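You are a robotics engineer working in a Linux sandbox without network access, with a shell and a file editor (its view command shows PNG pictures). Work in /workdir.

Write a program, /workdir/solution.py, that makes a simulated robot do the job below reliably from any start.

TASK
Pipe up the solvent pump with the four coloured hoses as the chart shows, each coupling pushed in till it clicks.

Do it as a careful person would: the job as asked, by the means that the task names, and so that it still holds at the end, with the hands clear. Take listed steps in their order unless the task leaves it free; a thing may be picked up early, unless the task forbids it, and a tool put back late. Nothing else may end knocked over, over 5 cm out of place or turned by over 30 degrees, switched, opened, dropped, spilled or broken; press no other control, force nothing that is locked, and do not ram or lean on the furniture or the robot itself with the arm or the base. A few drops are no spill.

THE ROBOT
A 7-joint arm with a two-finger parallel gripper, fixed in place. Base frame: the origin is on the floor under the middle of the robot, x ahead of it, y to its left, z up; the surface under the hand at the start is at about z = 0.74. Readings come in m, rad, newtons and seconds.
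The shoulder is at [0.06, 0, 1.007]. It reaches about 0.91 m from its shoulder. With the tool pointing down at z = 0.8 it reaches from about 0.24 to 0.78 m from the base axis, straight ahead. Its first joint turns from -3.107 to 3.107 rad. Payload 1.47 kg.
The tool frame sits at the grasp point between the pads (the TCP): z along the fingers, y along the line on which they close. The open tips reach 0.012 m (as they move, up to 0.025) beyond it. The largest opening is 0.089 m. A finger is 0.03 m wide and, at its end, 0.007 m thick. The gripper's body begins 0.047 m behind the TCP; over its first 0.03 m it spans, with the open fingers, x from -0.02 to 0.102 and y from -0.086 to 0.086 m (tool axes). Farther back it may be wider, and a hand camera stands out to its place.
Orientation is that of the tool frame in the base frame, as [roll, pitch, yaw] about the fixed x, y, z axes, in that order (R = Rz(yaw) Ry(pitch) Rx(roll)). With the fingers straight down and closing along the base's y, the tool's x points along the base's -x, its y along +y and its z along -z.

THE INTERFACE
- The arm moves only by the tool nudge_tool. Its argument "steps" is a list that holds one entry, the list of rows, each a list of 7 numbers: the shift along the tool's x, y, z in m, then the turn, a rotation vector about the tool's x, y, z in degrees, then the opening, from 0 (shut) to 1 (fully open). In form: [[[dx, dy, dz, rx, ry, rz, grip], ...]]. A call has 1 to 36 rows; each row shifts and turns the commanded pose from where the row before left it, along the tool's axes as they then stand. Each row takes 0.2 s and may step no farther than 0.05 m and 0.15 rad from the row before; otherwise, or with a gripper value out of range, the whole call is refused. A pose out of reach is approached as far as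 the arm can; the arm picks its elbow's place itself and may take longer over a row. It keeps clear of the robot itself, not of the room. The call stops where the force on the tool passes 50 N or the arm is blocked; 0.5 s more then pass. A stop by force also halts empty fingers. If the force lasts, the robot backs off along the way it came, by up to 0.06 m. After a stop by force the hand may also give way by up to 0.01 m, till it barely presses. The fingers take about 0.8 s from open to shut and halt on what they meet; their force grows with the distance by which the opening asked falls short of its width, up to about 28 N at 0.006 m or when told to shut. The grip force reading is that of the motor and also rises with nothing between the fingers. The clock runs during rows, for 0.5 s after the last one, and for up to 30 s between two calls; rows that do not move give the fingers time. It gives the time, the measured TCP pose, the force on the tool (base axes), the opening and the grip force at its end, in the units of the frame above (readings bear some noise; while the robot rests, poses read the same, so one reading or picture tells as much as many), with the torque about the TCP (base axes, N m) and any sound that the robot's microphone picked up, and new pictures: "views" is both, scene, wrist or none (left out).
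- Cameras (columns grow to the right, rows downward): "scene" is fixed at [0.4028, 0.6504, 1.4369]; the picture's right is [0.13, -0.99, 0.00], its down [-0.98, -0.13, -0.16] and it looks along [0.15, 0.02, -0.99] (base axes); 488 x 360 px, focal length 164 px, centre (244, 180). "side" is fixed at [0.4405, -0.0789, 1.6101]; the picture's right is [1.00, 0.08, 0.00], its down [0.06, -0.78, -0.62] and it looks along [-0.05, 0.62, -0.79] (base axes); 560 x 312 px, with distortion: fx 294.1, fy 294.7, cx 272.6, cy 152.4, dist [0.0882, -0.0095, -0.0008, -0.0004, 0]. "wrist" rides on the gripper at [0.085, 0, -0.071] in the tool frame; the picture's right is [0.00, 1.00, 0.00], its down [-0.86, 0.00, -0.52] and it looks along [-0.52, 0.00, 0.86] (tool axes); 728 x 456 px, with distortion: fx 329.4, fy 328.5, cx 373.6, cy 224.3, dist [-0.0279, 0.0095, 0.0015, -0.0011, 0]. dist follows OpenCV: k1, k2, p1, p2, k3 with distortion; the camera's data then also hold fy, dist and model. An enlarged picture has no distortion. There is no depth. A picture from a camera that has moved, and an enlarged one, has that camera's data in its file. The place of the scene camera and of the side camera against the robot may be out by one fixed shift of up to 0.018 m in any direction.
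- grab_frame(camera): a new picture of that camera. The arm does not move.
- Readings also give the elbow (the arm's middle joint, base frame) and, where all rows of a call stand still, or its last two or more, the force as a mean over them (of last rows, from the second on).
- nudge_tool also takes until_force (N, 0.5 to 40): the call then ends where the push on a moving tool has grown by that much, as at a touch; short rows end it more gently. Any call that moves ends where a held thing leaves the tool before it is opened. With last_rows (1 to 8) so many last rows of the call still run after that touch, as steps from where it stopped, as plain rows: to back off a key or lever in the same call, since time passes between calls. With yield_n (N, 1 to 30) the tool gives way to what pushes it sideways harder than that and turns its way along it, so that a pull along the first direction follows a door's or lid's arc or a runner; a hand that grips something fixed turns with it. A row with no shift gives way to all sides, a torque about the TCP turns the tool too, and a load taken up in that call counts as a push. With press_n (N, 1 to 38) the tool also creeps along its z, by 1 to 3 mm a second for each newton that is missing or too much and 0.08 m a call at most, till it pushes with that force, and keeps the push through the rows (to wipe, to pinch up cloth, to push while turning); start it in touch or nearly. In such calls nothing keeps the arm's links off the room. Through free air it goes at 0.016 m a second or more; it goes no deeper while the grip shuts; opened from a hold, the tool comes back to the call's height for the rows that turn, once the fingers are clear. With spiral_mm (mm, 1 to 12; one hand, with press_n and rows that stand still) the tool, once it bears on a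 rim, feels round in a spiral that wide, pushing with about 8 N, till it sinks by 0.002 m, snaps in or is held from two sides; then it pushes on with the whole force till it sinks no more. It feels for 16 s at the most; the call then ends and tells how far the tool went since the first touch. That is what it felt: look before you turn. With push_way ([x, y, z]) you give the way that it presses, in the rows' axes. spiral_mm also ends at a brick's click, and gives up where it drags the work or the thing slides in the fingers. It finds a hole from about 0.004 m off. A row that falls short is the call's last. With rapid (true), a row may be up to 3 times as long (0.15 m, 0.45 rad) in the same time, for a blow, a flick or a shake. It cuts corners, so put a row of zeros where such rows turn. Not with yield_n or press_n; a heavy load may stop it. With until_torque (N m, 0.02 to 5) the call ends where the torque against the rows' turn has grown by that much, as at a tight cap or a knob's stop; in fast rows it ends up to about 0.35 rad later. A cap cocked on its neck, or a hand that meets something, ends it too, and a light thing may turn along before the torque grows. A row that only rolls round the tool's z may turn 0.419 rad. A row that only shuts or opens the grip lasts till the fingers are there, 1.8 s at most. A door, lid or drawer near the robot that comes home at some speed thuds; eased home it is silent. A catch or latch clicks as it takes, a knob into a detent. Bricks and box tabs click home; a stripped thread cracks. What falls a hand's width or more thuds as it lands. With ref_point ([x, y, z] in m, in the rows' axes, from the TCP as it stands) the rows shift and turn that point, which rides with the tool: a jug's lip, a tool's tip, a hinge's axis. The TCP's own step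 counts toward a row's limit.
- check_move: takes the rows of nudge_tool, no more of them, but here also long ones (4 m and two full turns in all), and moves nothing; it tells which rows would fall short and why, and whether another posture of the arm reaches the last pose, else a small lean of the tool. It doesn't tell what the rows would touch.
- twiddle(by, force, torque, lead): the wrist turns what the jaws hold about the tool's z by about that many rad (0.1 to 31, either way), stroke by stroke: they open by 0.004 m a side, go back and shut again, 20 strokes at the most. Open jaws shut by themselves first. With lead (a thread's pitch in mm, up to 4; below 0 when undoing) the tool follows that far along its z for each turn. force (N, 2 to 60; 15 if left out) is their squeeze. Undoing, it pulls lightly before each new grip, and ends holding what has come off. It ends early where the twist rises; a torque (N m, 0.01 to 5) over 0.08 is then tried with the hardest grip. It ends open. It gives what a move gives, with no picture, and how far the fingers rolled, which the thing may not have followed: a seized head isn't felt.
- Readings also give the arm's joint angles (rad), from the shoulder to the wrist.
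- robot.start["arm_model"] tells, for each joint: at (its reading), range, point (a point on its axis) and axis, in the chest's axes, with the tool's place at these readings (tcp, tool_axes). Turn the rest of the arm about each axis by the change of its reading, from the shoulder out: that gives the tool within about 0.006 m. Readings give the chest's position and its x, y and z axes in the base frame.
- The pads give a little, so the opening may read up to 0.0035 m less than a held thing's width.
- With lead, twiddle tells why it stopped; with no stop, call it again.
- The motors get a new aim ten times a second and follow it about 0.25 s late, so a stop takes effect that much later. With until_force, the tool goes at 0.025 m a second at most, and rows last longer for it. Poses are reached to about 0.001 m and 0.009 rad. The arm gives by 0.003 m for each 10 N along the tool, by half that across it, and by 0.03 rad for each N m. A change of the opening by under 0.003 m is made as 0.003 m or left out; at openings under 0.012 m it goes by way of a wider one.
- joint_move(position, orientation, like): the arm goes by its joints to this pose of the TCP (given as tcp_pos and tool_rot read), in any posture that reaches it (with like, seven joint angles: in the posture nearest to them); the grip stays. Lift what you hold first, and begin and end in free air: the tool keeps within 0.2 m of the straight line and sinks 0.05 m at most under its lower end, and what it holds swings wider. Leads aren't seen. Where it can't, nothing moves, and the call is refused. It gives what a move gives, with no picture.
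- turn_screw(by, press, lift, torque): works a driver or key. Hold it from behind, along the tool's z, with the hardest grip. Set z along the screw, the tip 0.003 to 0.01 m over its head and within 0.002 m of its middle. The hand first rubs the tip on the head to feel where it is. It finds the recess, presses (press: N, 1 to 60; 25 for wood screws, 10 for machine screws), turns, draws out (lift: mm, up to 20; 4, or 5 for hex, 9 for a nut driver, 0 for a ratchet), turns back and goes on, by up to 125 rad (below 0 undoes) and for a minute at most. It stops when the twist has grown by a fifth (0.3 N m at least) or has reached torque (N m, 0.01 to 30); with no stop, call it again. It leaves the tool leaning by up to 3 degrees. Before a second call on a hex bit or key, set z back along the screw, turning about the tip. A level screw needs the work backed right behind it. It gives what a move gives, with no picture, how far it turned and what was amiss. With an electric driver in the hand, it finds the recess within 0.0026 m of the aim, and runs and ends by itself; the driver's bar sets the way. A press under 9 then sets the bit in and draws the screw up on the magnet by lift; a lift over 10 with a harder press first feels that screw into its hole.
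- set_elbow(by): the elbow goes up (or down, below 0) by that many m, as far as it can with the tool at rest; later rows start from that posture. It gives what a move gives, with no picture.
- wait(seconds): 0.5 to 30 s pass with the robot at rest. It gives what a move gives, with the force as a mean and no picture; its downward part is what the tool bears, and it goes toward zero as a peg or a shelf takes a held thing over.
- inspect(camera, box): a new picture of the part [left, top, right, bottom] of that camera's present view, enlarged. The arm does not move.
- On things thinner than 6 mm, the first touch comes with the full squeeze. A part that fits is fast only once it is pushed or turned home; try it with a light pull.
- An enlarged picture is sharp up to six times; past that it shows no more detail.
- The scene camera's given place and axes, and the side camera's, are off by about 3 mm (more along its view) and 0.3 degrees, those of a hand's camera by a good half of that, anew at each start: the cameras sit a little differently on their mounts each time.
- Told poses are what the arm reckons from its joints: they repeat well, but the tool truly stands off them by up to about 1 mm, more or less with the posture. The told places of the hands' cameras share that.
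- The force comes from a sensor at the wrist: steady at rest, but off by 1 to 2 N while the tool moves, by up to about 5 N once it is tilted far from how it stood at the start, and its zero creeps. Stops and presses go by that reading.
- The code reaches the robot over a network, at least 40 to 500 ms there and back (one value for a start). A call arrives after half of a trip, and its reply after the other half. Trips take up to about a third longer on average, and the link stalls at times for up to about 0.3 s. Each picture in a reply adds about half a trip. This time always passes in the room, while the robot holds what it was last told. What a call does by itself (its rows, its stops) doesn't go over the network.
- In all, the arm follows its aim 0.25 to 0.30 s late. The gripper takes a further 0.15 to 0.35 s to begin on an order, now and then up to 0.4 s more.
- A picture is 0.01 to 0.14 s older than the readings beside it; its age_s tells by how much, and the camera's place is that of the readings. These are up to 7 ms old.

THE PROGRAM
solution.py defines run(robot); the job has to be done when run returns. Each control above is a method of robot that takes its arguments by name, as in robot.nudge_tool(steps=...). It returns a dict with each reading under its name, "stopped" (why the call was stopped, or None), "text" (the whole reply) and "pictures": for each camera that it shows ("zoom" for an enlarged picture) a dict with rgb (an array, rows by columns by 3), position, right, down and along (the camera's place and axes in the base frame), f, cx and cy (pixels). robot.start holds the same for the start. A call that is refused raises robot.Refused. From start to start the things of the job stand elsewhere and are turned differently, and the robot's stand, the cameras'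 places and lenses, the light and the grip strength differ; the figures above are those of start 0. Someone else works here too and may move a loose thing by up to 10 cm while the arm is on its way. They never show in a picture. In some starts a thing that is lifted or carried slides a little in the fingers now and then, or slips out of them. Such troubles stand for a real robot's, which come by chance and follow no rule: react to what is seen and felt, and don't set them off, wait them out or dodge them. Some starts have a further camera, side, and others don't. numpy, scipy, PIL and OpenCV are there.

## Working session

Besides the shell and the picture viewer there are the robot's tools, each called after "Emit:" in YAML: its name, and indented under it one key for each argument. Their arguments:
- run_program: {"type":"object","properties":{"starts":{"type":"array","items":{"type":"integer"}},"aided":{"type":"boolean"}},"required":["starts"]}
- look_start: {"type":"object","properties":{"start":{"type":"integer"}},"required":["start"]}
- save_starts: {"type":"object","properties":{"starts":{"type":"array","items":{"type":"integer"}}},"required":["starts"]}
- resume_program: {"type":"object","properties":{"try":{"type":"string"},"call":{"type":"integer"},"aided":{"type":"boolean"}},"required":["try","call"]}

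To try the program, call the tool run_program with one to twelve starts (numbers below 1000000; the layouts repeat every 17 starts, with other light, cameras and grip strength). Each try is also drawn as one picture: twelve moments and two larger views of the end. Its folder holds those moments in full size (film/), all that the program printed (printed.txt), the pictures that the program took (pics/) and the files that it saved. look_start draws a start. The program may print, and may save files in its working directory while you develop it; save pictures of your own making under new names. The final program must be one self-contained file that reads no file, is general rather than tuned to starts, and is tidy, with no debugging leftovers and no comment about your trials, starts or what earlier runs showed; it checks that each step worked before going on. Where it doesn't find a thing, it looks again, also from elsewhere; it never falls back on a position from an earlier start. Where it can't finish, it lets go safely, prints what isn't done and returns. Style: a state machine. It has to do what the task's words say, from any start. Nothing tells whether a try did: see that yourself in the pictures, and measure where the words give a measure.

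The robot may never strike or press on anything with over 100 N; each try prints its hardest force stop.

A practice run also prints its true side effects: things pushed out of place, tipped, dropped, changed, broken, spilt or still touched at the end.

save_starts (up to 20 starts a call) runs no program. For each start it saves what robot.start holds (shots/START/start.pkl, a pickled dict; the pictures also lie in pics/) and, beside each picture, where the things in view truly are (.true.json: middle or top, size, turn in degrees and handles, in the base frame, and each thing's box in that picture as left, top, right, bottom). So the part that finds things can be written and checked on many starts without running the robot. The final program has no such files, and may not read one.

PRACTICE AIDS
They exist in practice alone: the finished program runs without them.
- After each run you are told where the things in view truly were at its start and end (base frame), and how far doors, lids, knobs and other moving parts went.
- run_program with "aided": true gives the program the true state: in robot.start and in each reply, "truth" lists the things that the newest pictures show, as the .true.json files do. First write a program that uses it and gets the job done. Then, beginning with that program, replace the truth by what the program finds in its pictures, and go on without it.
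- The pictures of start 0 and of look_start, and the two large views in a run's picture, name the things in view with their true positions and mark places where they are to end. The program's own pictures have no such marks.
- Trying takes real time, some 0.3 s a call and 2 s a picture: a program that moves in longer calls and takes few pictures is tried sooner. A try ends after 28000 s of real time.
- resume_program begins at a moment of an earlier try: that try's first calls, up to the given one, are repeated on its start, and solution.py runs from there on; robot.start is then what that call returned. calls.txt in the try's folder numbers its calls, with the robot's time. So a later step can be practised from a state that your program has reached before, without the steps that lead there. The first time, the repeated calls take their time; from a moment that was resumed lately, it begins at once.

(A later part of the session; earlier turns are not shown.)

View /workdir/v/w0.png

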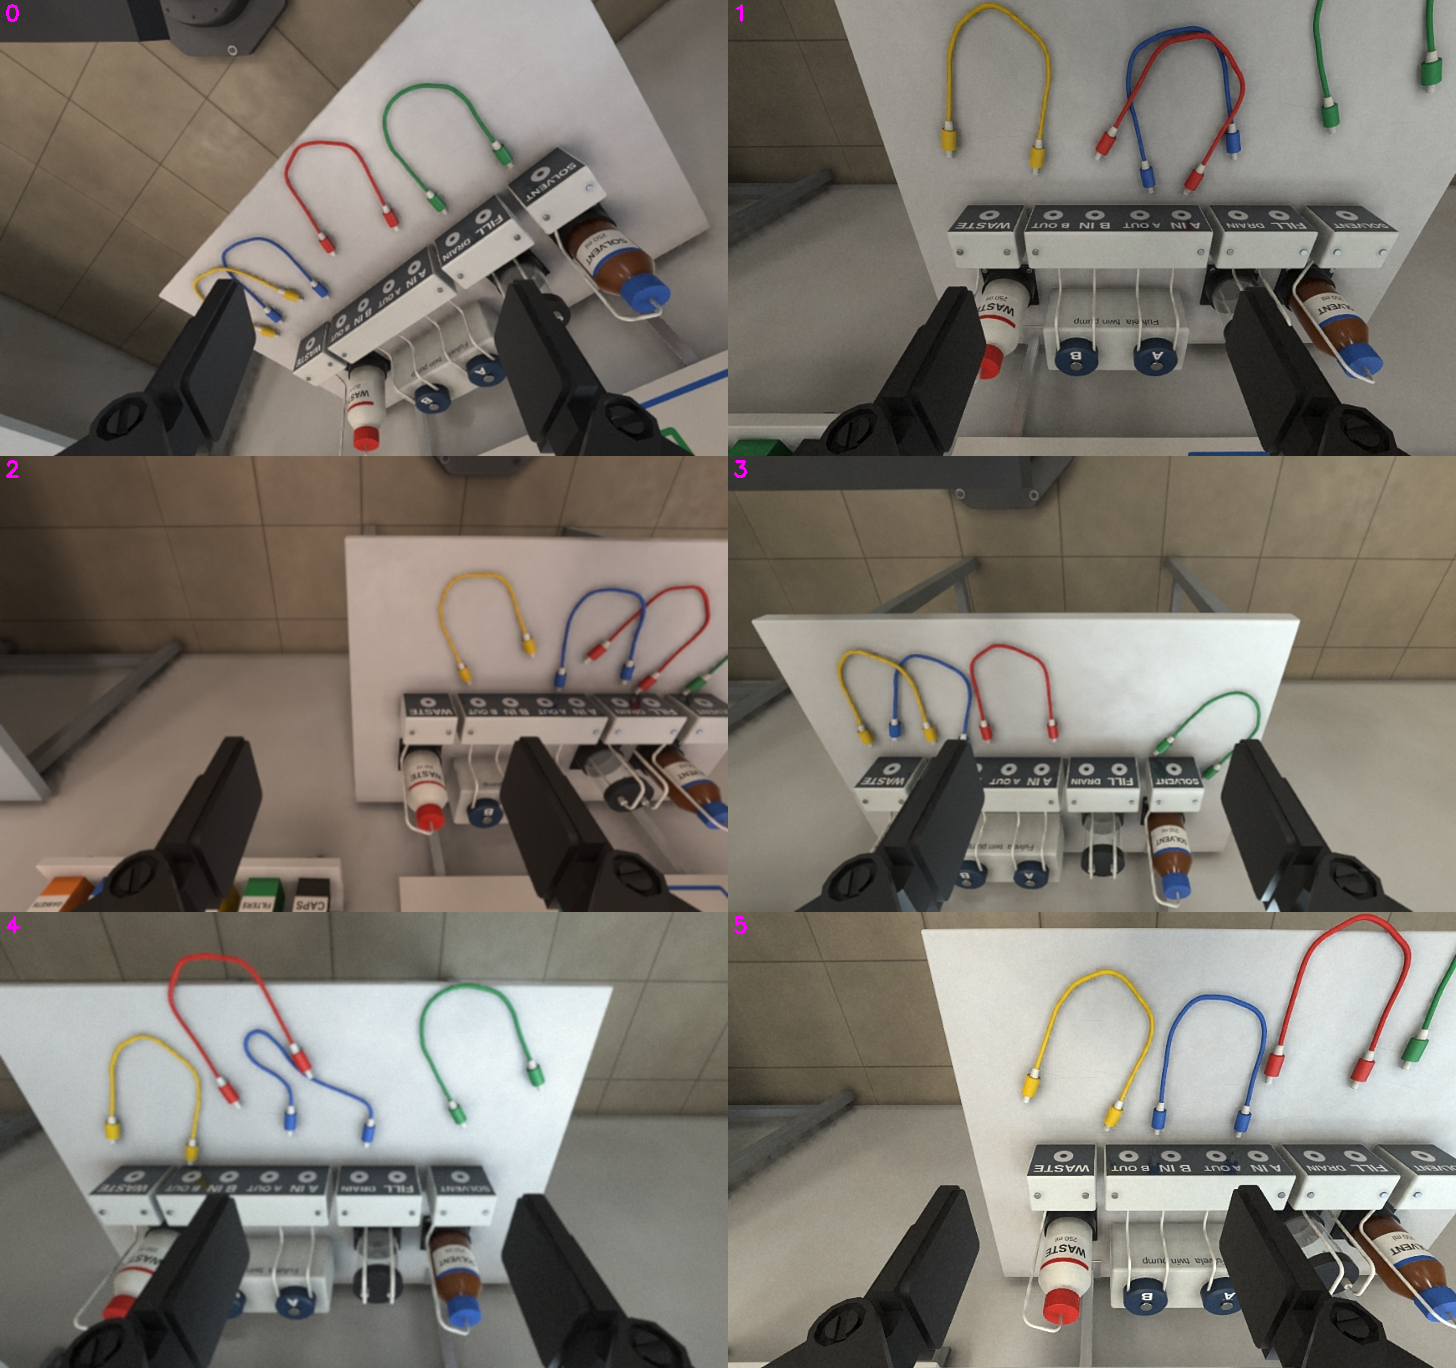

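View /workdir/v/side.png

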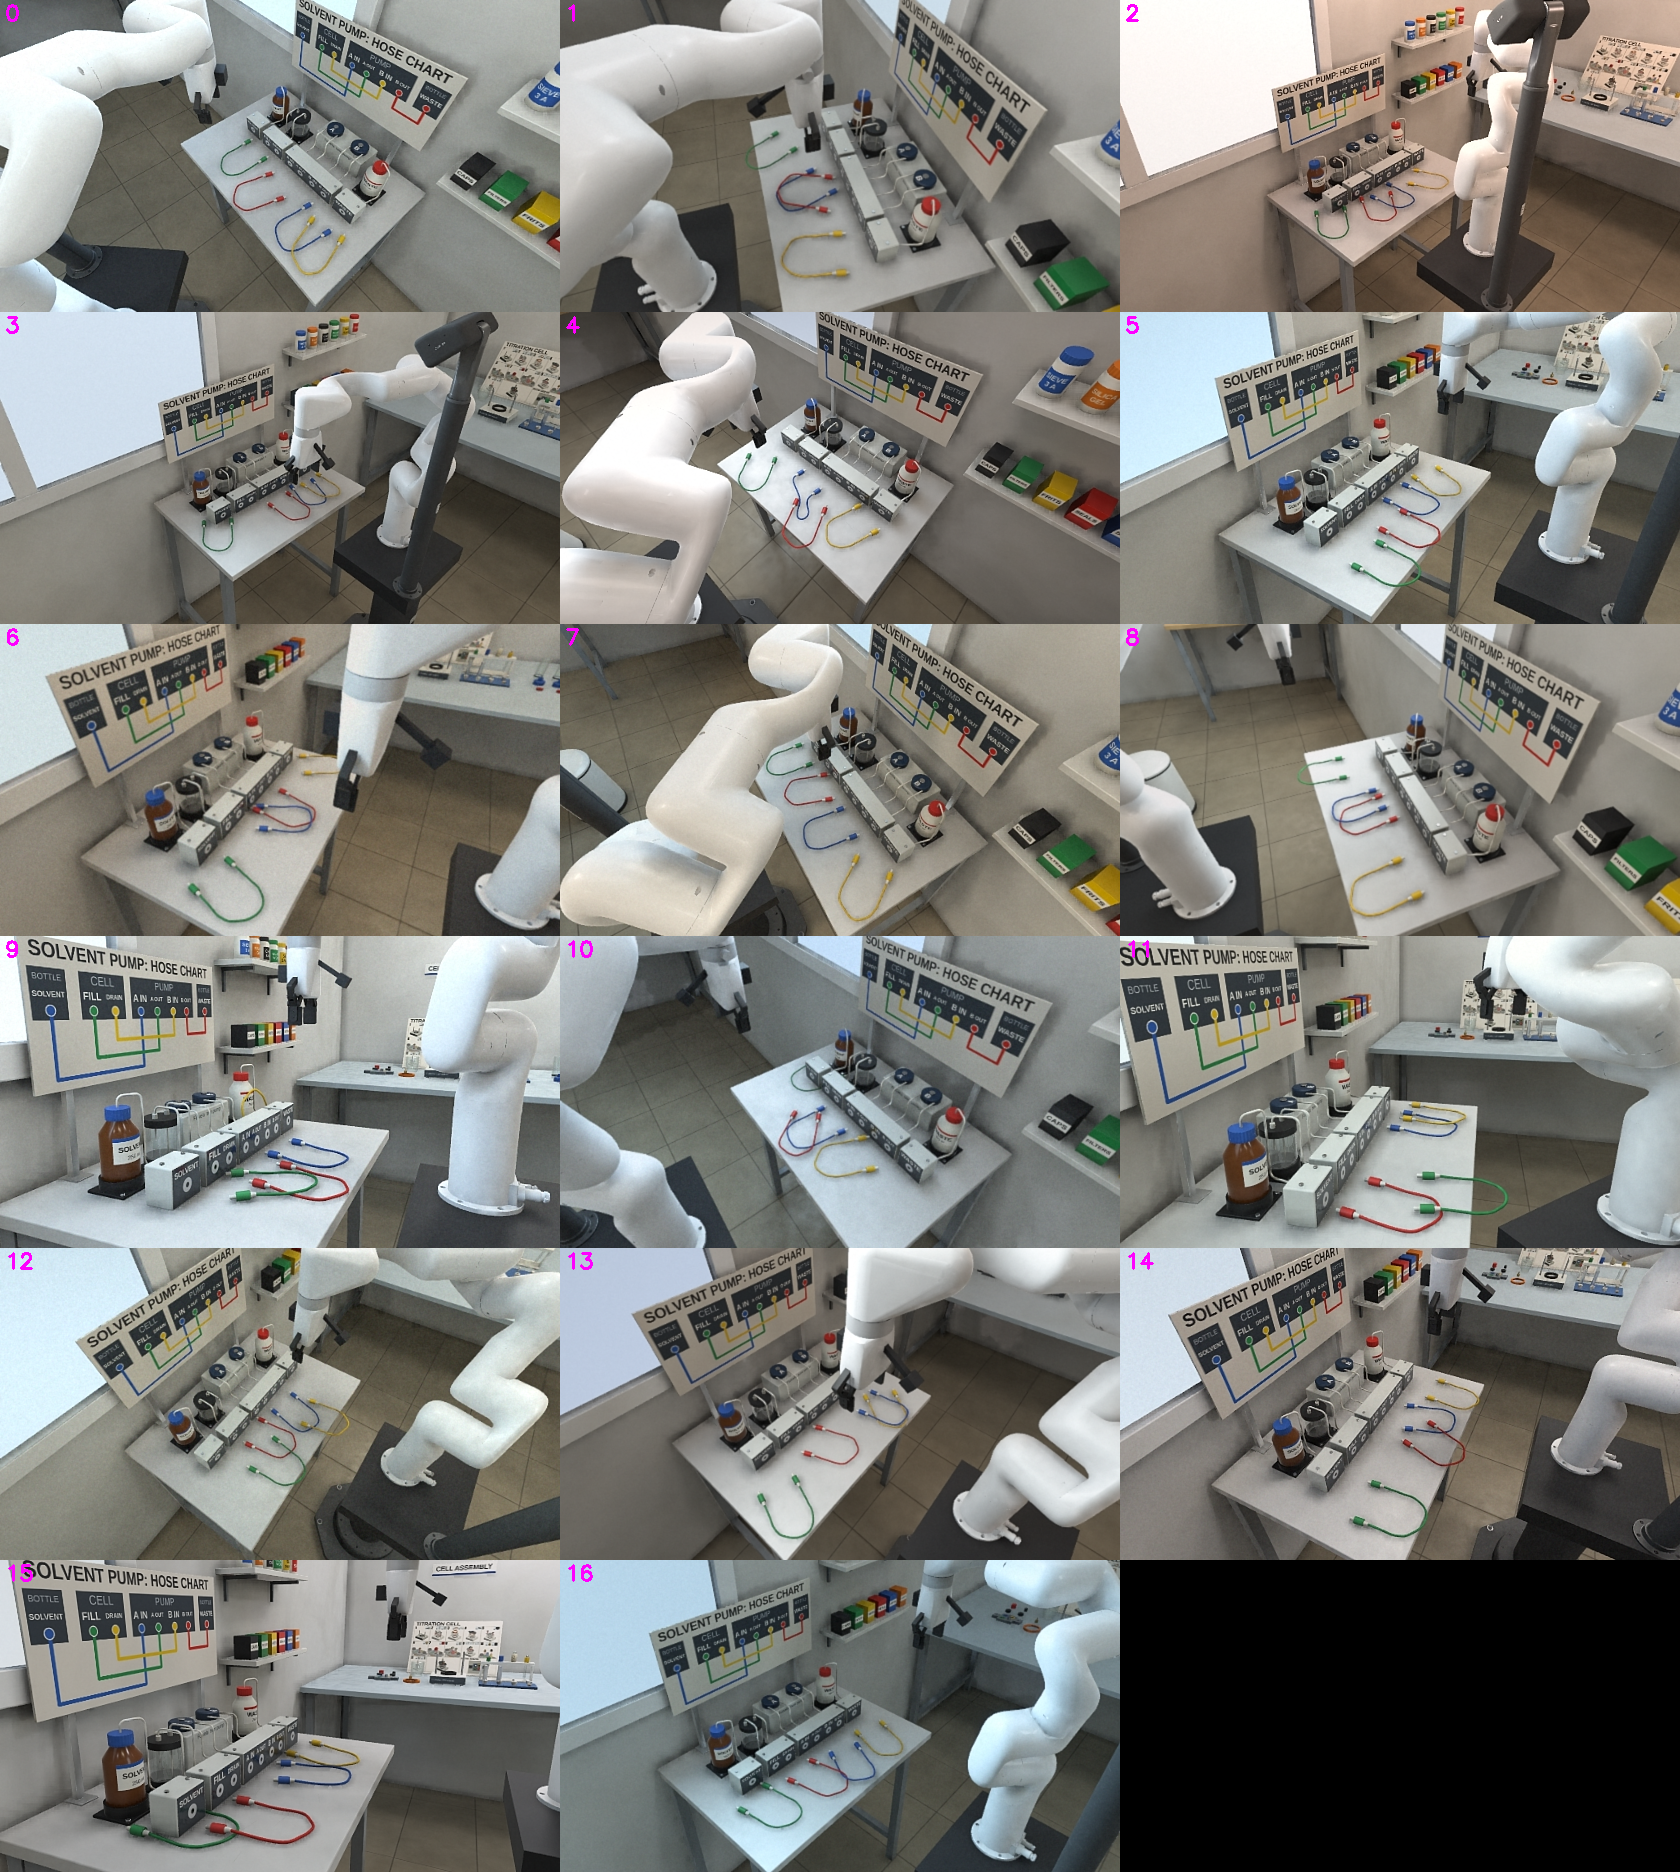

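View /workdir/v/w1.png

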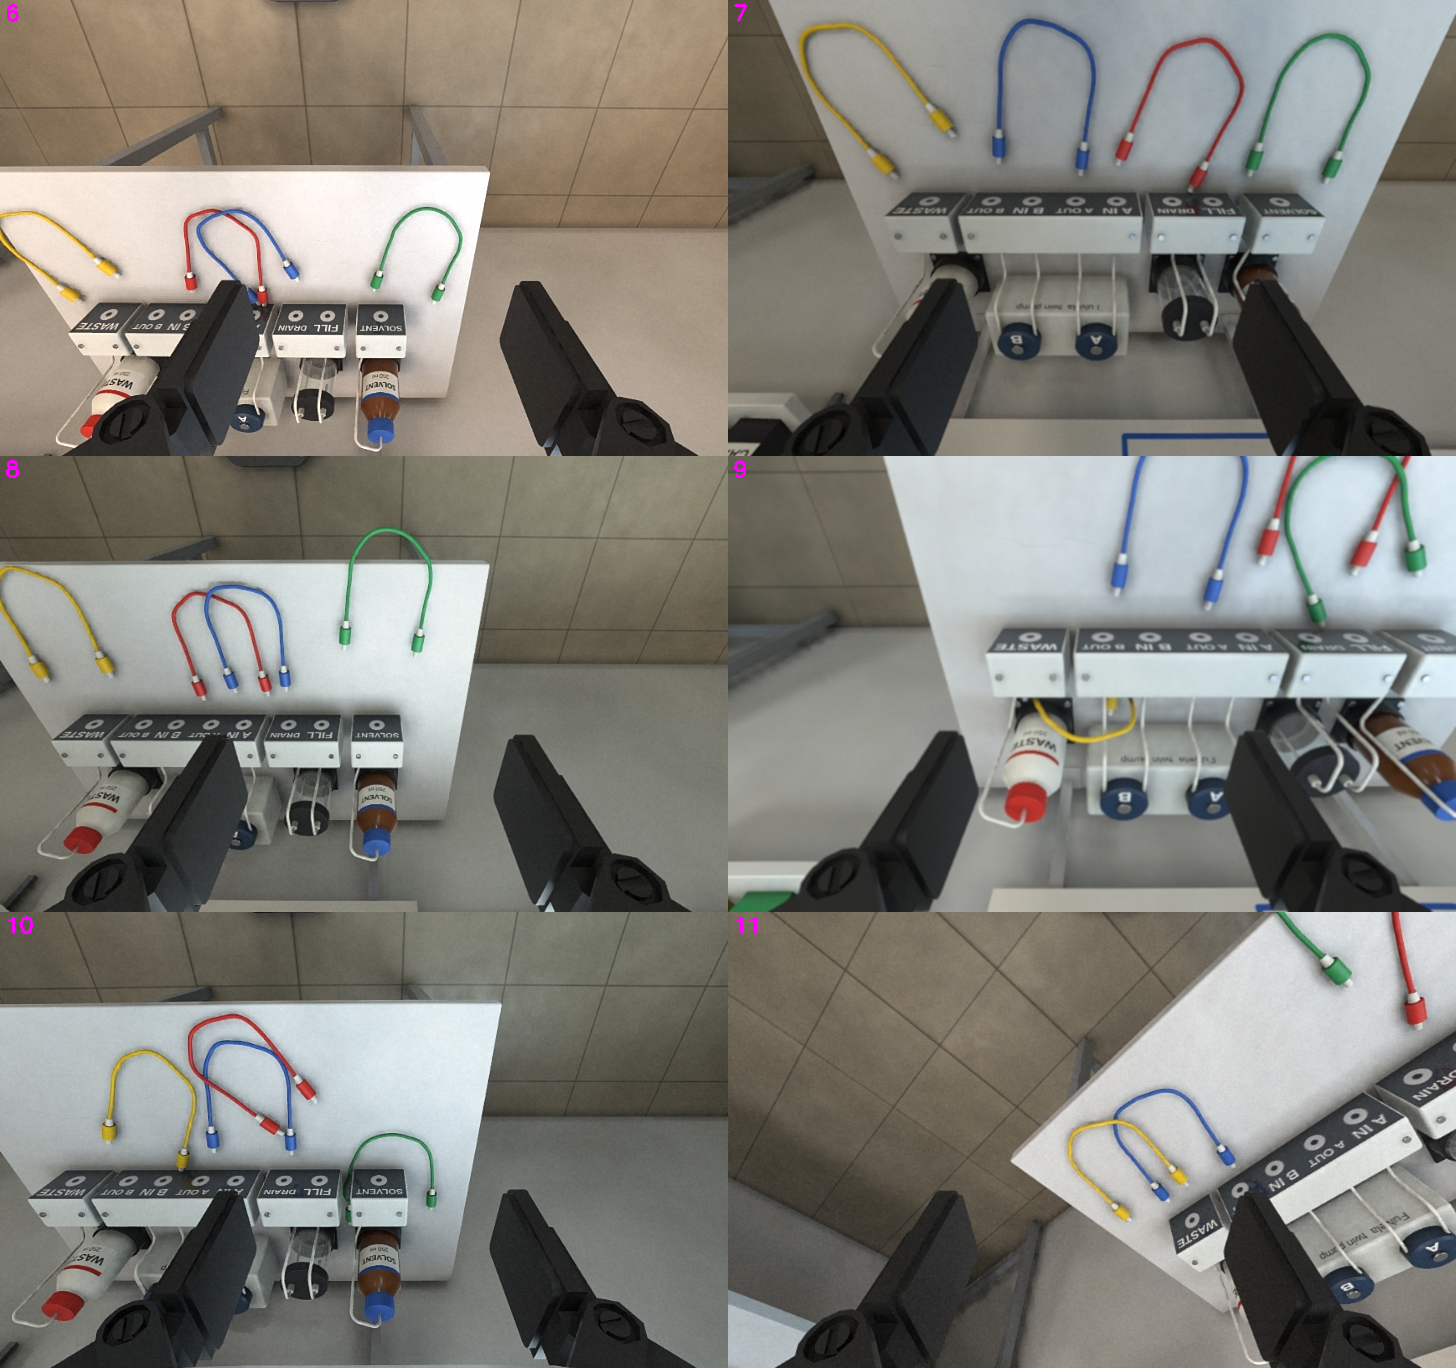

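View /workdir/v/w2.png

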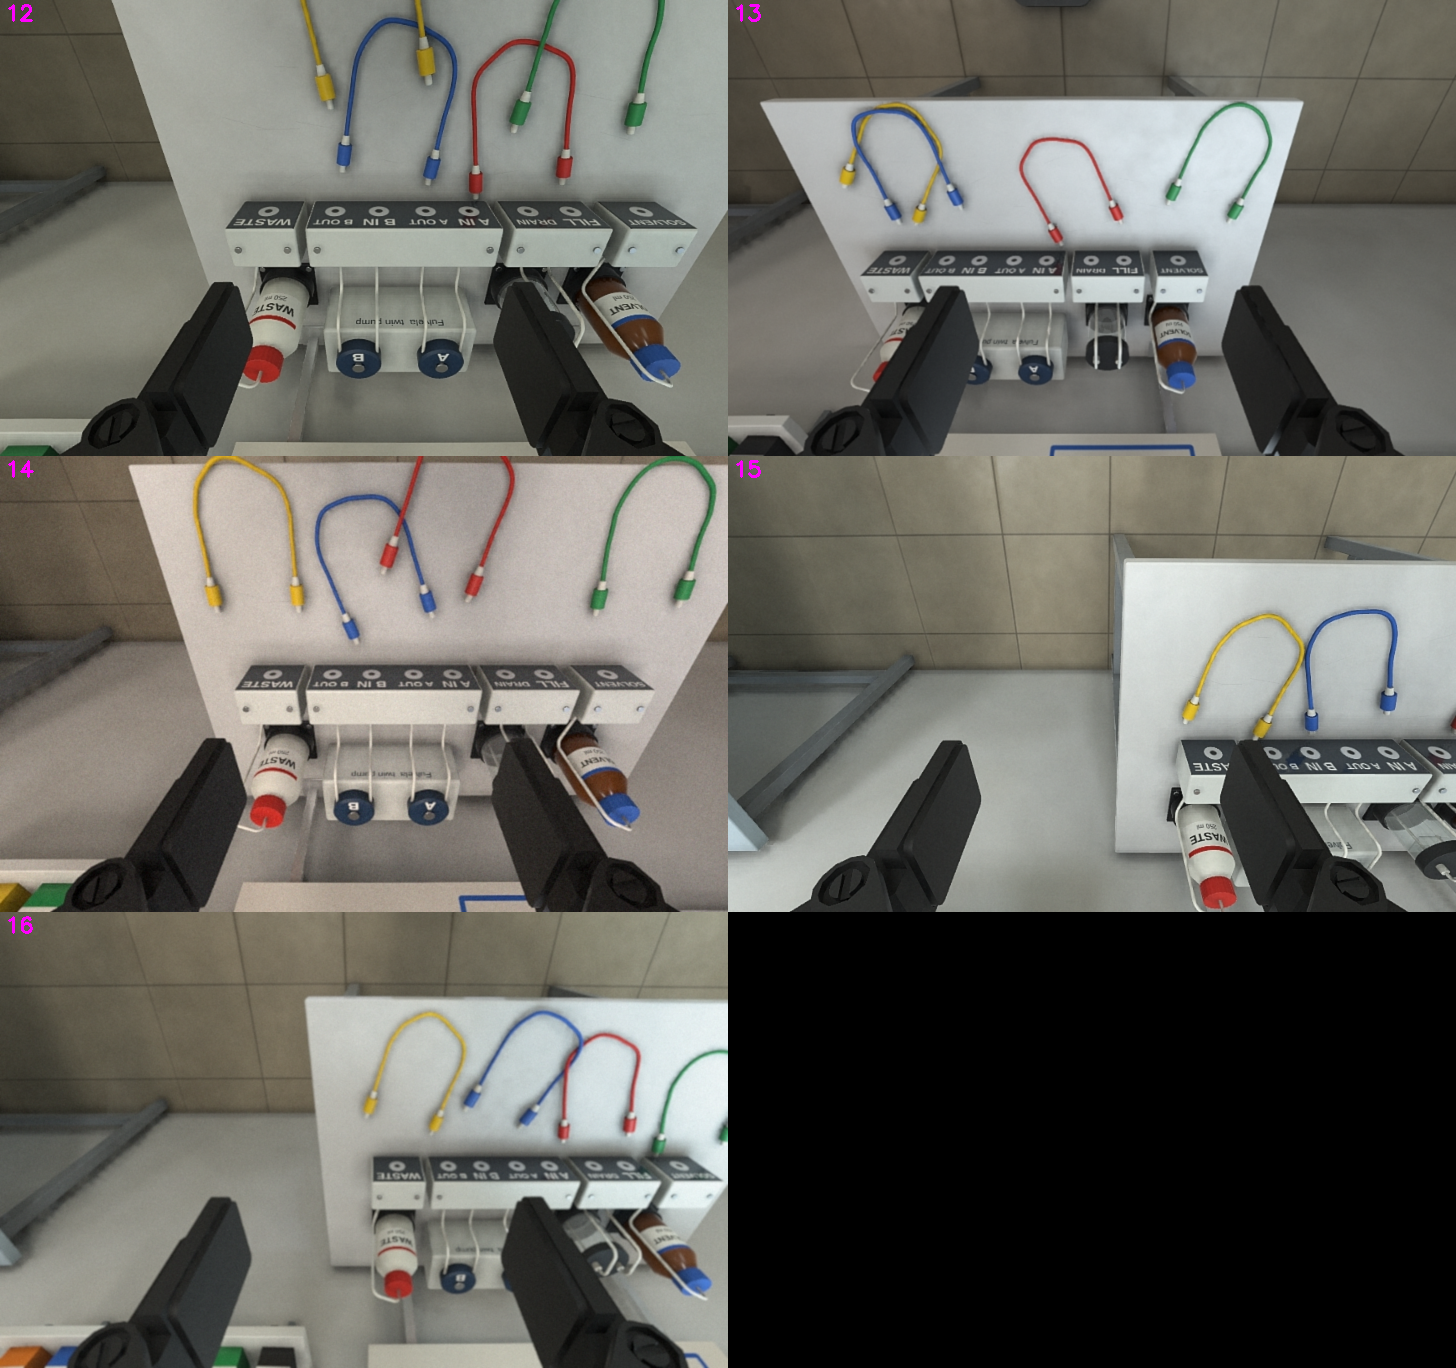

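View /workdir/v/scene.png

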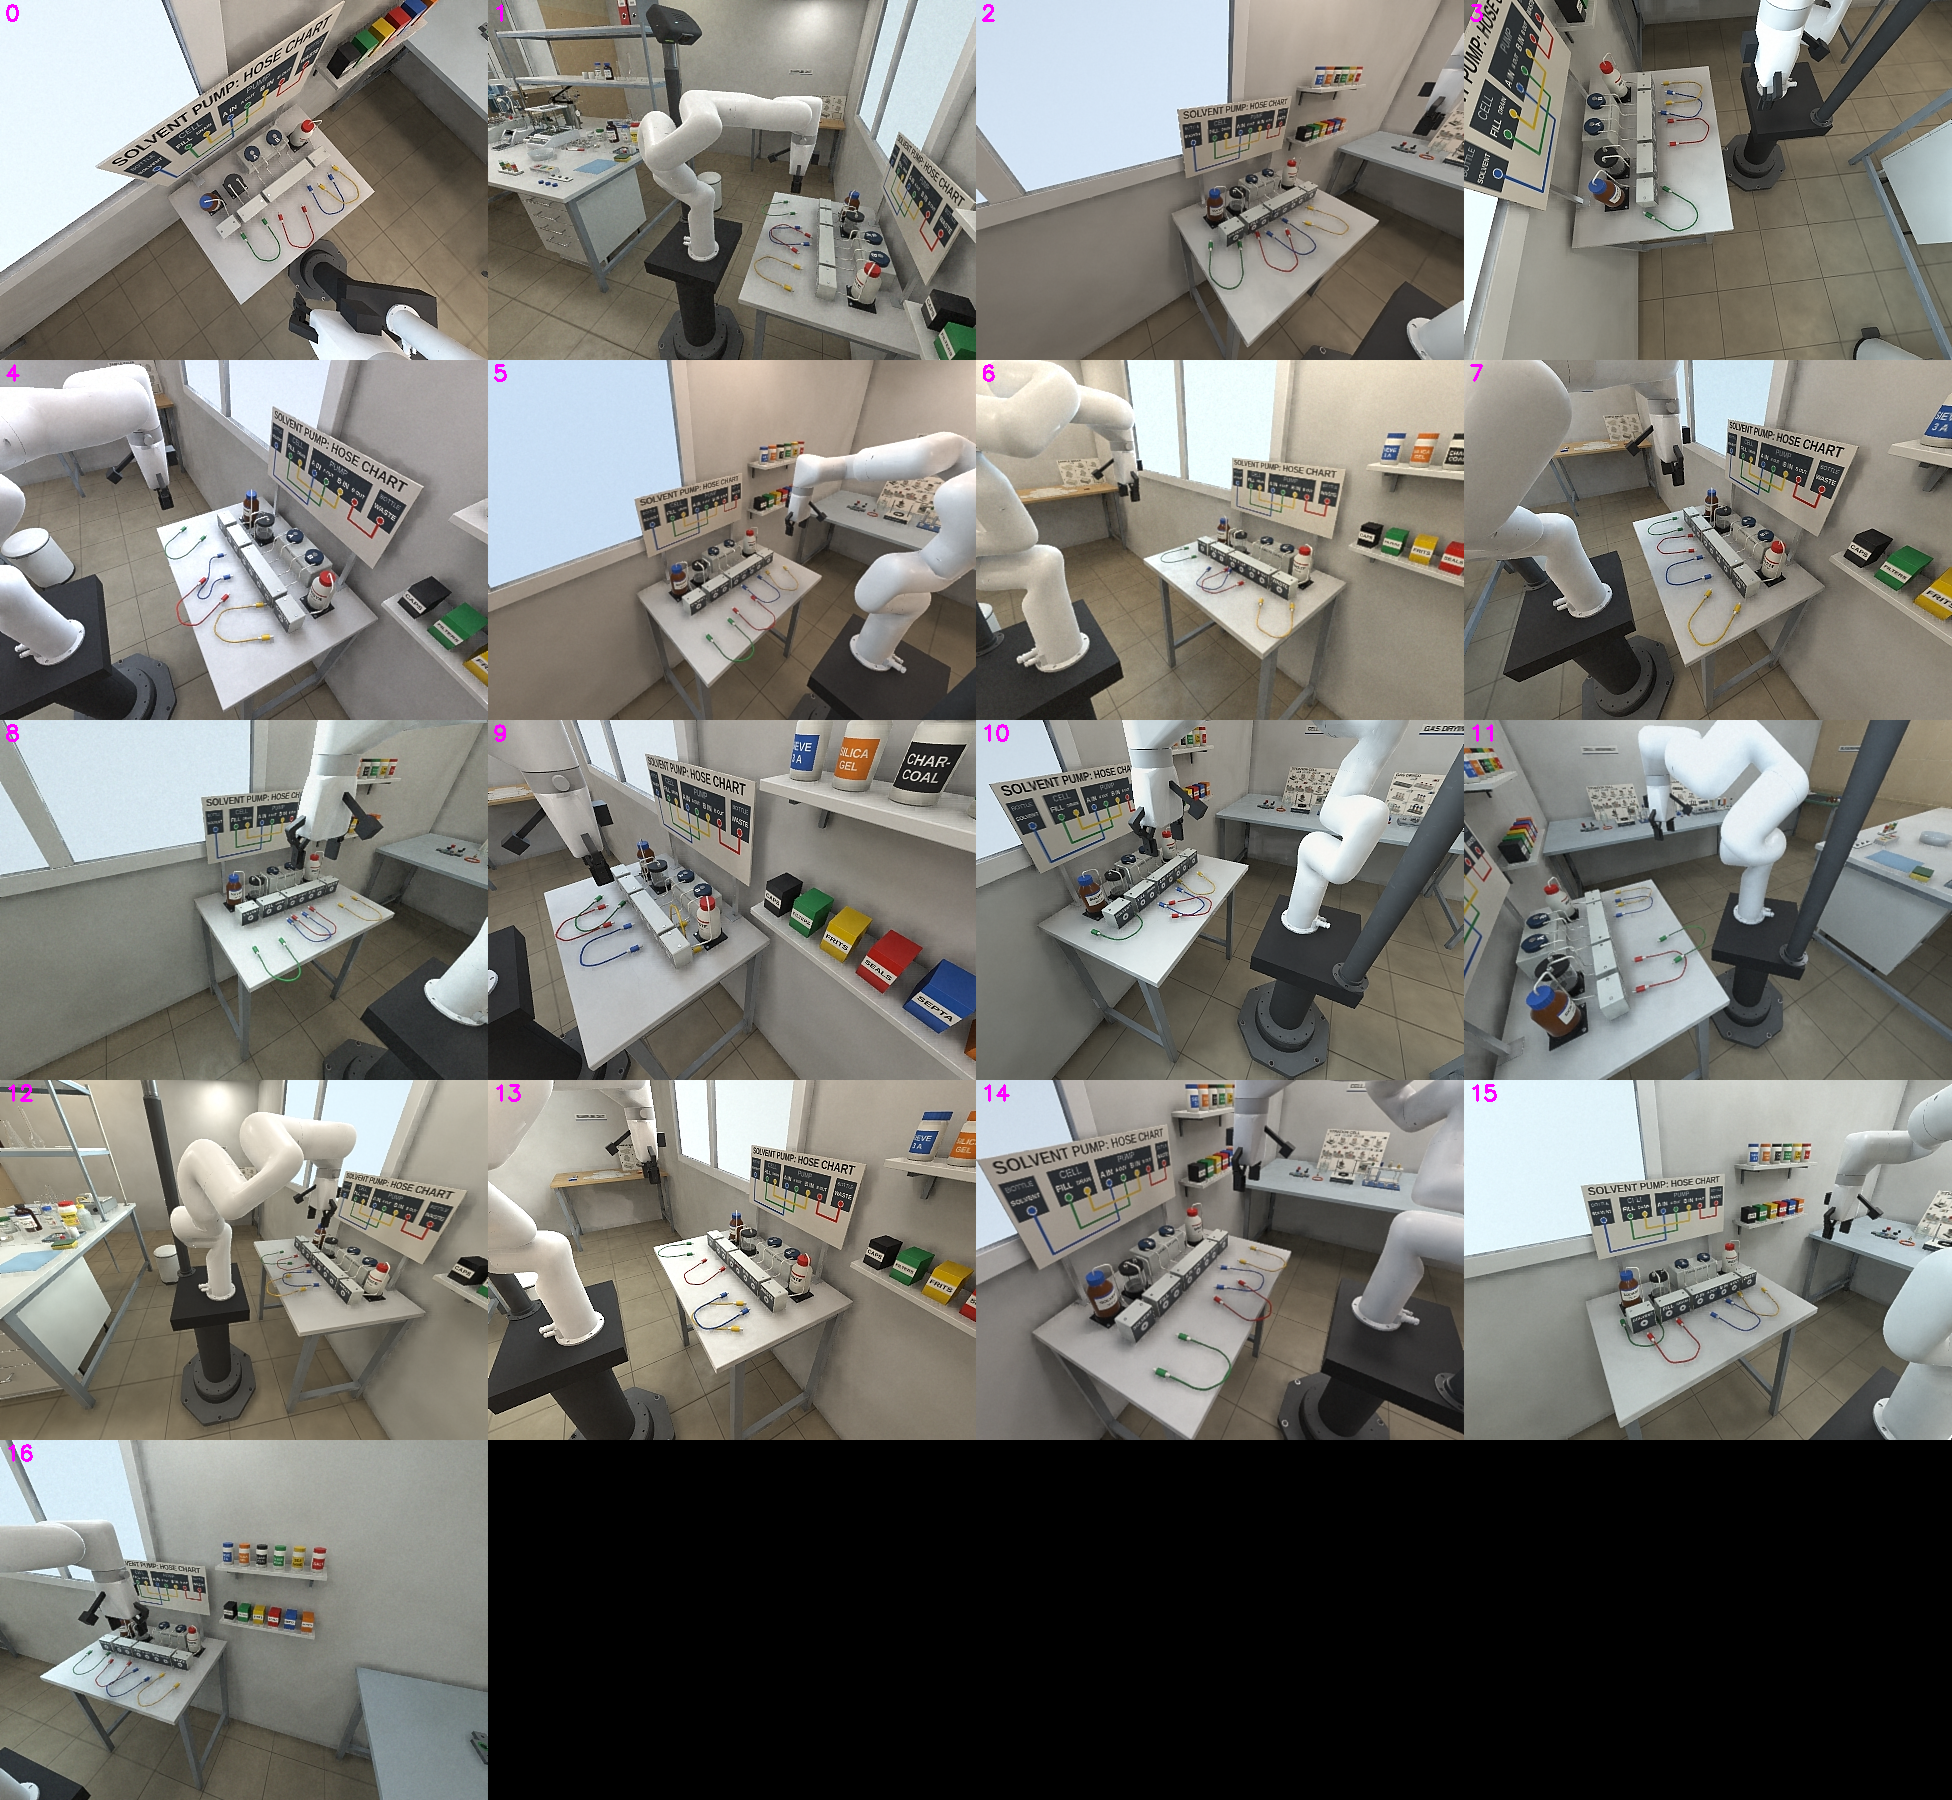

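```bash
cd /workdir; python3 -c "
import json,glob
for s in range(17):
    T={}
    for f in glob.glob(f'shots/{s}/pics/*.true.json'):
        for t in json.load(open(f))['things']:
            T[(t['name'],tuple(t['centre']))]=t
    print('--',s)
    for k in sorted(T):
        t=T[k]
        if 'hose' in k[0]: continue
        print('  ',t['name'],t['centre'],t.get('yaw'),t.get('tilt'),t.get('size') if t.get('size')!=[0.015,0.015,0.045] else '')
"
```

```text
-- 0
   blue coupling [0.521, 0.387, 0.747] -55.0 90 
   blue coupling [0.58, 0.302, 0.747] -55.0 90 
   green coupling [0.291, 0.639, 0.747] -49.0 90 
   green coupling [0.36, 0.561, 0.747] -48.0 90 
   red coupling [0.385, 0.498, 0.747] -64.0 90 
   red coupling [0.431, 0.405, 0.747] -64.0 90 
   yellow coupling [0.533, 0.338, 0.748] -31.0 89 
   yellow coupling [0.622, 0.284, 0.747] -31.0 90 
-- 1
   blue coupling [0.413, 0.26, 0.747] -74.0 90 
   blue coupling [0.458, 0.162, 0.747] -76.0 90 
   green coupling [0.336, 0.459, 0.747] -64.0 90 
   green coupling [0.382, 0.366, 0.747] -64.0 90 
   red coupling [0.416, 0.11, 0.748] -119.0 86 
   red coupling [0.462, 0.22, 0.748] -111.0 85 
   yellow coupling [0.41, -0.074, 0.747] -102.0 90 
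   yellow coupling [0.432, 0.028, 0.747] -102.0 90 
-- 2
   blue coupling [0.506, 0.085, 0.748] -81.0 89 
   blue coupling [0.521, -0.02, 0.747] -82.0 90 
   green coupling [0.53, 0.211, 0.747] -122.0 90 
   green coupling [0.585, 0.299, 0.747] -122.0 90 
   red coupling [0.472, 0.023, 0.747] -125.0 90 
   red coupling [0.527, 0.126, 0.747] -119.0 90 
   yellow coupling [0.46, -0.085, 0.747] -61.0 90 
   yellow coupling [0.51, -0.177, 0.747] -61.0 90 
-- 3
   blue coupling [0.487, -0.021, 0.747] -107.0 90 
   blue coupling [0.517, 0.078, 0.747] -107.0 90 
   green coupling [0.521, 0.4, 0.747] -125.0 90 
   green coupling [0.581, 0.484, 0.747] -125.0 90 
   red coupling [0.489, 0.224, 0.747] -89.0 90 
   red coupling [0.492, 0.12, 0.747] -88.0 90 
   yellow coupling [0.495, 0.032, 0.747] -88.0 90 
   yellow coupling [0.501, -0.072, 0.747] -88.0 90 
-- 4
   blue coupling [0.575, -0.014, 0.747] -100.0 90 
   blue coupling [0.593, 0.088, 0.747] -100.0 90 
   green coupling [0.511, 0.294, 0.747] -59.0 90 
   green coupling [0.565, 0.205, 0.747] -59.0 90 
   red coupling [0.494, 0.01, 0.747] -67.0 90 
   red coupling [0.536, -0.086, 0.747] -67.0 90 
   yellow coupling [0.588, -0.256, 0.747] -110.0 90 
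   yellow coupling [0.623, -0.158, 0.747] -110.0 90 
-- 5
   blue coupling [0.56, -0.018, 0.747] -92.0 90 
   blue coupling [0.564, 0.086, 0.747] -92.0 90 
   green coupling [0.472, 0.259, 0.747] -91.0 90 
   green coupling [0.474, 0.363, 0.747] -91.0 90 
   red coupling [0.491, 0.106, 0.747] -93.0 90 
   red coupling [0.496, 0.21, 0.747] -93.0 90 
   spares carton [0.825, -0.31, 0.975] -93.0 0 [0.046, 0.06, 0.07]
   yellow coupling [0.516, -0.17, 0.747] -113.0 90 
   yellow coupling [0.556, -0.074, 0.747] -113.0 90 
-- 6
   blue coupling [0.624, 0.074, 0.747] -68.0 90 
   blue coupling [0.677, 0.0, 0.747] -60.0 90 
   green coupling [0.643, 0.208, 0.747] -105.0 90 
   green coupling [0.67, 0.309, 0.747] -105.0 90 
   red coupling [0.648, -0.093, 0.747] -99.0 90 
   red coupling [0.676, 0.019, 0.747] -93.0 90 
   yellow coupling [0.62, -0.22, 0.747] -57.0 90 
   yellow coupling [0.676, -0.307, 0.747] -57.0 90 
-- 7
   blue coupling [0.436, -0.092, 0.747] -99.0 90 
   blue coupling [0.451, 0.011, 0.747] -99.0 90 
   green coupling [0.452, 0.229, 0.747] -95.0 90 
   green coupling [0.461, 0.333, 0.747] -95.0 90 
   red coupling [0.439, 0.064, 0.747] -110.0 90 
   red coupling [0.476, 0.161, 0.747] -111.0 90 
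   yellow coupling [0.404, -0.156, 0.747] -59.0 90 
   yellow coupling [0.458, -0.245, 0.747] -59.0 90 
-- 8
   blue coupling [0.528, 0.175, 0.747] -92.0 90 
   blue coupling [0.532, 0.091, 0.747] -82.0 90 
   green coupling [0.457, 0.269, 0.747] -96.0 90 
   green coupling [0.469, 0.373, 0.747] -96.0 90 
   red coupling [0.537, 0.143, 0.747] -84.0 90 
   red coupling [0.545, 0.039, 0.747] -85.0 90 
   yellow coupling [0.504, -0.093, 0.747] -86.0 90 
   yellow coupling [0.512, -0.197, 0.747] -86.0 90 
-- 9
   blue coupling [0.438, -0.137, 0.747] -98.0 90 
   blue coupling [0.454, -0.035, 0.747] -99.0 90 
   green coupling [0.418, 0.174, 0.748] -55.0 87 
   green coupling [0.476, 0.088, 0.747] -56.0 90 
   red coupling [0.404, 0.014, 0.747] -95.0 90 
   red coupling [0.414, 0.117, 0.747] -97.0 90 
   spares carton [0.725, -0.482, 0.975] -90.0 0 [0.046, 0.06, 0.07]
   spares carton [0.725, -0.41, 0.975] -93.0 0 [0.046, 0.06, 0.07]
   stock jar [0.725, -0.41, 1.242] -99.0 0 [0.046, 0.046, 0.085]
   yellow coupling [0.578, -0.256, 0.748] -94.0 88 
   yellow coupling [0.597, -0.144, 0.75] -95.0 105 
-- 10
   blue coupling [0.542, 0.026, 0.747] -98.0 90 
   blue coupling [0.546, 0.138, 0.747] -95.0 90 
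   green coupling [0.657, 0.35, 0.747] -88.0 90 
   green coupling [0.689, 0.218, 0.747] -92.0 90 
   red coupling [0.466, 0.169, 0.747] -57.0 90 
   red coupling [0.52, 0.113, 0.748] -43.0 88 
   yellow coupling [0.527, -0.12, 0.747] -114.0 90 
   yellow coupling [0.577, -0.028, 0.747] -113.0 90 
-- 11
   blue coupling [0.564, 0.154, 0.747] -52.0 90 
   blue coupling [0.628, 0.071, 0.747] -52.0 90 
   green coupling [0.255, 0.289, 0.748] -34.0 89 
   green coupling [0.339, 0.222, 0.747] -34.0 90 
   red coupling [0.318, 0.407, 0.747] -56.0 90 
   red coupling [0.376, 0.321, 0.747] -56.0 90 
   yellow coupling [0.597, 0.093, 0.747] -49.0 90 
   yellow coupling [0.667, 0.016, 0.747] -49.0 90 
-- 12
   blue coupling [0.487, -0.043, 0.747] -99.0 90 
   blue coupling [0.504, 0.06, 0.747] -99.0 90 
   green coupling [0.439, 0.15, 0.748] -97.0 86 
   green coupling [0.44, 0.278, 0.747] -82.0 90 
   red coupling [0.502, 0.217, 0.747] -80.0 90 
   red coupling [0.522, 0.115, 0.747] -82.0 90 
   yellow coupling [0.39, 0.044, 0.748] -77.0 88 
   yellow coupling [0.414, -0.059, 0.747] -78.0 90 
-- 13
   blue coupling [0.497, -0.076, 0.748] -79.0 86 
   blue coupling [0.522, -0.179, 0.748] -81.0 89 
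   green coupling [0.49, 0.249, 0.747] -108.0 90 
   green coupling [0.522, 0.348, 0.747] -108.0 90 
   red coupling [0.524, 0.165, 0.747] -67.0 90 
   red coupling [0.565, 0.069, 0.747] -67.0 90 
   yellow coupling [0.462, -0.227, 0.747] -122.0 90 
   yellow coupling [0.528, -0.139, 0.747] -120.0 90 
-- 14
   blue coupling [0.508, 0.118, 0.747] -69.0 90 
   blue coupling [0.545, 0.02, 0.747] -69.0 90 
   green coupling [0.49, 0.436, 0.747] -83.0 90 
   green coupling [0.503, 0.332, 0.747] -83.0 90 
   red coupling [0.453, 0.068, 0.748] -108.0 86 
   red coupling [0.487, 0.172, 0.747] -104.0 90 
   yellow coupling [0.499, -0.149, 0.747] -90.0 90 
   yellow coupling [0.499, -0.045, 0.747] -90.0 90 
-- 15
   blue coupling [0.58, 0.14, 0.747] -71.0 90 
   blue coupling [0.614, 0.049, 0.747] -71.0 90 
   green coupling [0.717, 0.418, 0.747] -90.0 90 
   red coupling [0.602, 0.363, 0.748] -85.0 88 
   red coupling [0.613, 0.258, 0.747] -85.0 90 
   yellow coupling [0.595, -0.118, 0.747] -103.0 90 
   yellow coupling [0.625, -0.016, 0.747] -104.0 90 
-- 16
   blue coupling [0.545, -0.028, 0.747] -112.0 90 
   blue coupling [0.575, 0.061, 0.747] -117.0 90 
   green coupling [0.603, 0.389, 0.747] -78.0 90 
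   green coupling [0.625, 0.287, 0.747] -78.0 90 
   red coupling [0.587, 0.224, 0.747] -75.0 90 
   red coupling [0.598, 0.123, 0.748] -75.0 85 
   yellow coupling [0.555, -0.177, 0.747] -107.0 90 
   yellow coupling [0.585, -0.077, 0.747] -107.0 90 
```

```bash
cd /workdir; cat > base.py <<'E'
import numpy as np, cv2, pickle
from scipy.spatial.transform import Rotation as Rot
def rpy(r): return Rot.from_euler('xyz',r).as_matrix()
def tool_R(yaw,tilt=0.0):
    # yaw: heading of the tool's -x; tilt>0: fingers lean forward (hand leans back)
    return Rot.from_euler('z',yaw).as_matrix()@Rot.from_euler('y',-tilt).as_matrix()@np.diag([-1.,1,-1])
class Arm:
    def __init__(s,robot):
        s.r=robot; s.last=robot.start; s.p=np.array(s.last['tcp_pos'],float); s.R=rpy(s.last['tool_rot']); s.g=min(1,s.last['opening']/0.0887)
    def rows(s,p,R,g,step=0.04,turn=0.13):
        rv=Rot.from_matrix(s.R.T@R).as_rotvec(); d=np.array(p)-s.p
        n=int(max(1,np.ceil(np.linalg.norm(d)/step),np.ceil(np.linalg.norm(rv)/turn)))
        out=[];Rc=s.R.copy()
        for i in range(n):
            out.append([*map(float,Rc.T@d/n),*map(float,np.degrees(rv/n)),float(g)])
            Rc=Rc@Rot.from_rotvec(rv/n).as_matrix()
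        return out
    def go(s,p,R=None,g=None,step=0.04,hold=0,**k):
        R=s.R if R is None else R; g=s.g if g is None else g
        rows=s.rows(p,R,g,step)+[[0,0,0,0,0,0,float(g)]]*hold
        for i in range(0,len(rows),36):
            s.last=s.r.nudge_tool(steps=[rows[i:i+36]],**k)
        s.p=np.array(p,float); s.R=R; s.g=g
        if s.last['stopped']:
            s.p=np.array(s.last['tcp_pos']); s.R=rpy(s.last['tool_rot'])
        return s.last
E
cat base.py > solution.py; cat >> solution.py <<'E'
def run(robot):
    a=Arm(robot)
    print(robot.start.get('truth'))
    for p,t in [((0.42,0.15,0.95),0),((0.40,0.15,0.85),0.4),((0.45,0.05,0.81),0.5),((0.45,0.25,0.81),0.5),((0.46,0.16,0.80),0.0)]:
        r=a.go(p,tool_R(0,t),views='wrist')
        print(r['text']); print(p, r['tcp_pos'], r['tool_rot'])
    print({k:(v if k!='rgb' else v.shape) for k,v in r['pictures']['wrist'].items()})
    r=robot.inspect(camera='wrist',box=[280,120,460,240]); print(r['text'])
    print({k:(v if k!='rgb' else v.shape) for k,v in r['pictures']['zoom'].items()})
    r=a.go((0.46,0.16,0.80),g=0.4,hold=3,views='wrist'); print(r['text'])
    r=a.go((0.46,0.16,0.80),g=0.17,hold=3,views='both'); print(r['text'])
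    r=robot.inspect(camera='wrist',box=[280,160,460,340]); print(r['text'])
    print(r.keys())
    r=robot.grab_frame(camera='side'); print(r['text'])
E
```

```text
(no output)
```

Emit:
run_program:
  starts: [1]
  aided: true

```text
start 1: the program ran to its end; ended at 19 s after 10 calls; force stops 0; side effects: none; picture: runs/002_start1/film.png
truly, at the start (base frame, m): green hose middle [0.278, 0.372, 0.743]; green coupling middle [0.336, 0.459, 0.747], turned -64.0 degrees; green coupling middle [0.382, 0.366, 0.747], turned -64.0 degrees; red hose middle [0.356, 0.202, 0.749]; red coupling middle [0.462, 0.22, 0.748], turned -111.0 degrees; red coupling middle [0.416, 0.11, 0.748], turned -119.0 degrees; blue hose middle [0.35, 0.184, 0.743]; blue coupling middle [0.413, 0.26, 0.747], turned -74.0 degrees; blue coupling middle [0.458, 0.162, 0.747], turned -76.0 degrees; yellow hose middle [0.333, -0.004, 0.743]; yellow coupling middle [0.432, 0.028, 0.747], turned -102.0 degrees; yellow coupling middle [0.41, -0.074, 0.747], turned -102.0 degrees
truly, at the end (base frame, m): green hose middle [0.278, 0.372, 0.743]; green coupling middle [0.336, 0.459, 0.747], turned -64.0 degrees; green coupling middle [0.382, 0.366, 0.747], turned -64.0 degrees; red hose middle [0.356, 0.202, 0.749]; red coupling middle [0.462, 0.22, 0.748], turned -111.0 degrees; red coupling middle [0.416, 0.11, 0.748], turned -119.0 degrees; blue hose middle [0.35, 0.184, 0.743]; blue coupling middle [0.413, 0.26, 0.747], turned -74.0 degrees; blue coupling middle [0.458, 0.162, 0.747], turned -76.0 degrees; yellow hose middle [0.333, -0.004, 0.743]; yellow coupling middle [0.432, 0.028, 0.747], turned -102.0 degrees; yellow coupling middle [0.41, -0.074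, 0.747], turned -102.0 degrees
 -1.47]
elbow: [0.1301, 0.0629, 1.2891]
joints allow a turn about the tool's z of: [6.283, -1.571]
chest position: [0.0, -0.0, 1.0069]
chest axes: [[1.0, 0.0, 0.0], [0.0, 1.0, 0.0], [0.0, 0.0, 1.0]]
(0.45, 0.25, 0.81) [0.4508, 0.2492, 0.8094] [3.14, 0.498, -3.142]
time: 11.3
tcp_pos: [0.4601, 0.1598, 0.8001]
tool_rot: [-3.14, 0.004, -3.14]
wrist_force: [0.3, 0.1, 0.2]
wrist_torque: [-0.02, 0.04, 0.01]
opening: 0.0888
finger_force: 0.1
joint angles: [0.527, 0.162, -0.143, 2.389, 0.038, 0.588, -2.789]
elbow: [0.1489, 0.0429, 1.2879]
joints allow a turn about the tool's z of: [6.283, -0.175]
chest position: [0.0, -0.0, 1.0069]
chest axes: [[1.0, 0.0, 0.0], [0.0, 1.0, 0.0], [0.0, 0.0, 1.0]]
(0.46, 0.16, 0.8) [0.4601, 0.1598, 0.8001] [-3.14, 0.004, -3.14]
{'position': array([0.375 , 0.1596, 0.8696]), 'right': array([-1.3e-03,  1.0e+00, -4.0e-04]), 'down': array([0.8543, 0.0013, 0.5198]), 'along': array([ 5.198e-01,  4.000e-04, -8.543e-01]), 'f': 329.4, 'cx': 373.6, 'cy': 224.3, 'fy': 328.5, 'dist': array([-0.0279,  0.0095,  0.0015, -0.0011,  0.    ]), 'model': 'radial', 'age_s': 0.027, 'rgb': (456, 728, 3)}
3.75 times; it has an f, cx and cy of its own
{'position': array([0.375 , 0.1595, 0.8695]), 'right': array([-1.e-03,  1.e+00, -3.e-04]), 'down': array([0.8543, 0.0011, 0.5198]), 'along': array([ 5.198e-01,  3.000e-04, -8.543e-01]), 'f': 1234.4, 'cx': 377.2, 'cy': 394.4, 'age_s': 0.014, 'rgb': (453, 728, 3)}
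time: 14.7
tcp_pos: [0.4601, 0.1597, 0.8]
tool_rot: [-3.14, 0.004, 3.141]
wrist_force: [0.1, -0.1, 0.1]
mean force: [0.14, 0.08, 0.13]
wrist_torque: [0.01, 0.02, 0.01]
opening: 0.0356
finger_force: 0.0
joint angles: [0.527, 0.162, -0.143, 2.389, 0.038, 0.588, -2.789]
elbow: [0.1489, 0.0429, 1.2879]
joints allow a turn about the tool's z of: [6.283, -0.175]
chest position: [0.0, -0.0, 1.0069]
chest axes: [[1.0, 0.0, 0.0], [0.0, 1.0, 0.0], [0.0, 0.0, 1.0]]
time: 17.2
tcp_pos: [0.4601, 0.1596, 0.8]
tool_rot: [-3.14, 0.004, 3.141]
wrist_force: [0.1, 0.1, 0.1]
mean force: [0.15, 0.11, 0.12]
wrist_torque: [-0.03, 0.02, 0.01]
opening: 0.0144
finger_force: 0.1
joint angles: [0.527, 0.162, -0.143, 2.389, 0.038, 0.588, -2.789]
elbow: [0.1489, 0.0429, 1.2879]
joints allow a turn about the tool's z of: [6.283, -0.175]
chest position: [0.0, -0.0, 1.0069]
chest axes: [[1.0, 0.0, 0.0], [0.0, 1.0, 0.0], [0.0, 0.0, 1.0]]
2.50 times; it has an f, cx and cy of its own
dict_keys(['stopped', 'text', '2.50 times; it has an f, cx and cy of its own', 'truth', 'pictures'])
taken
```

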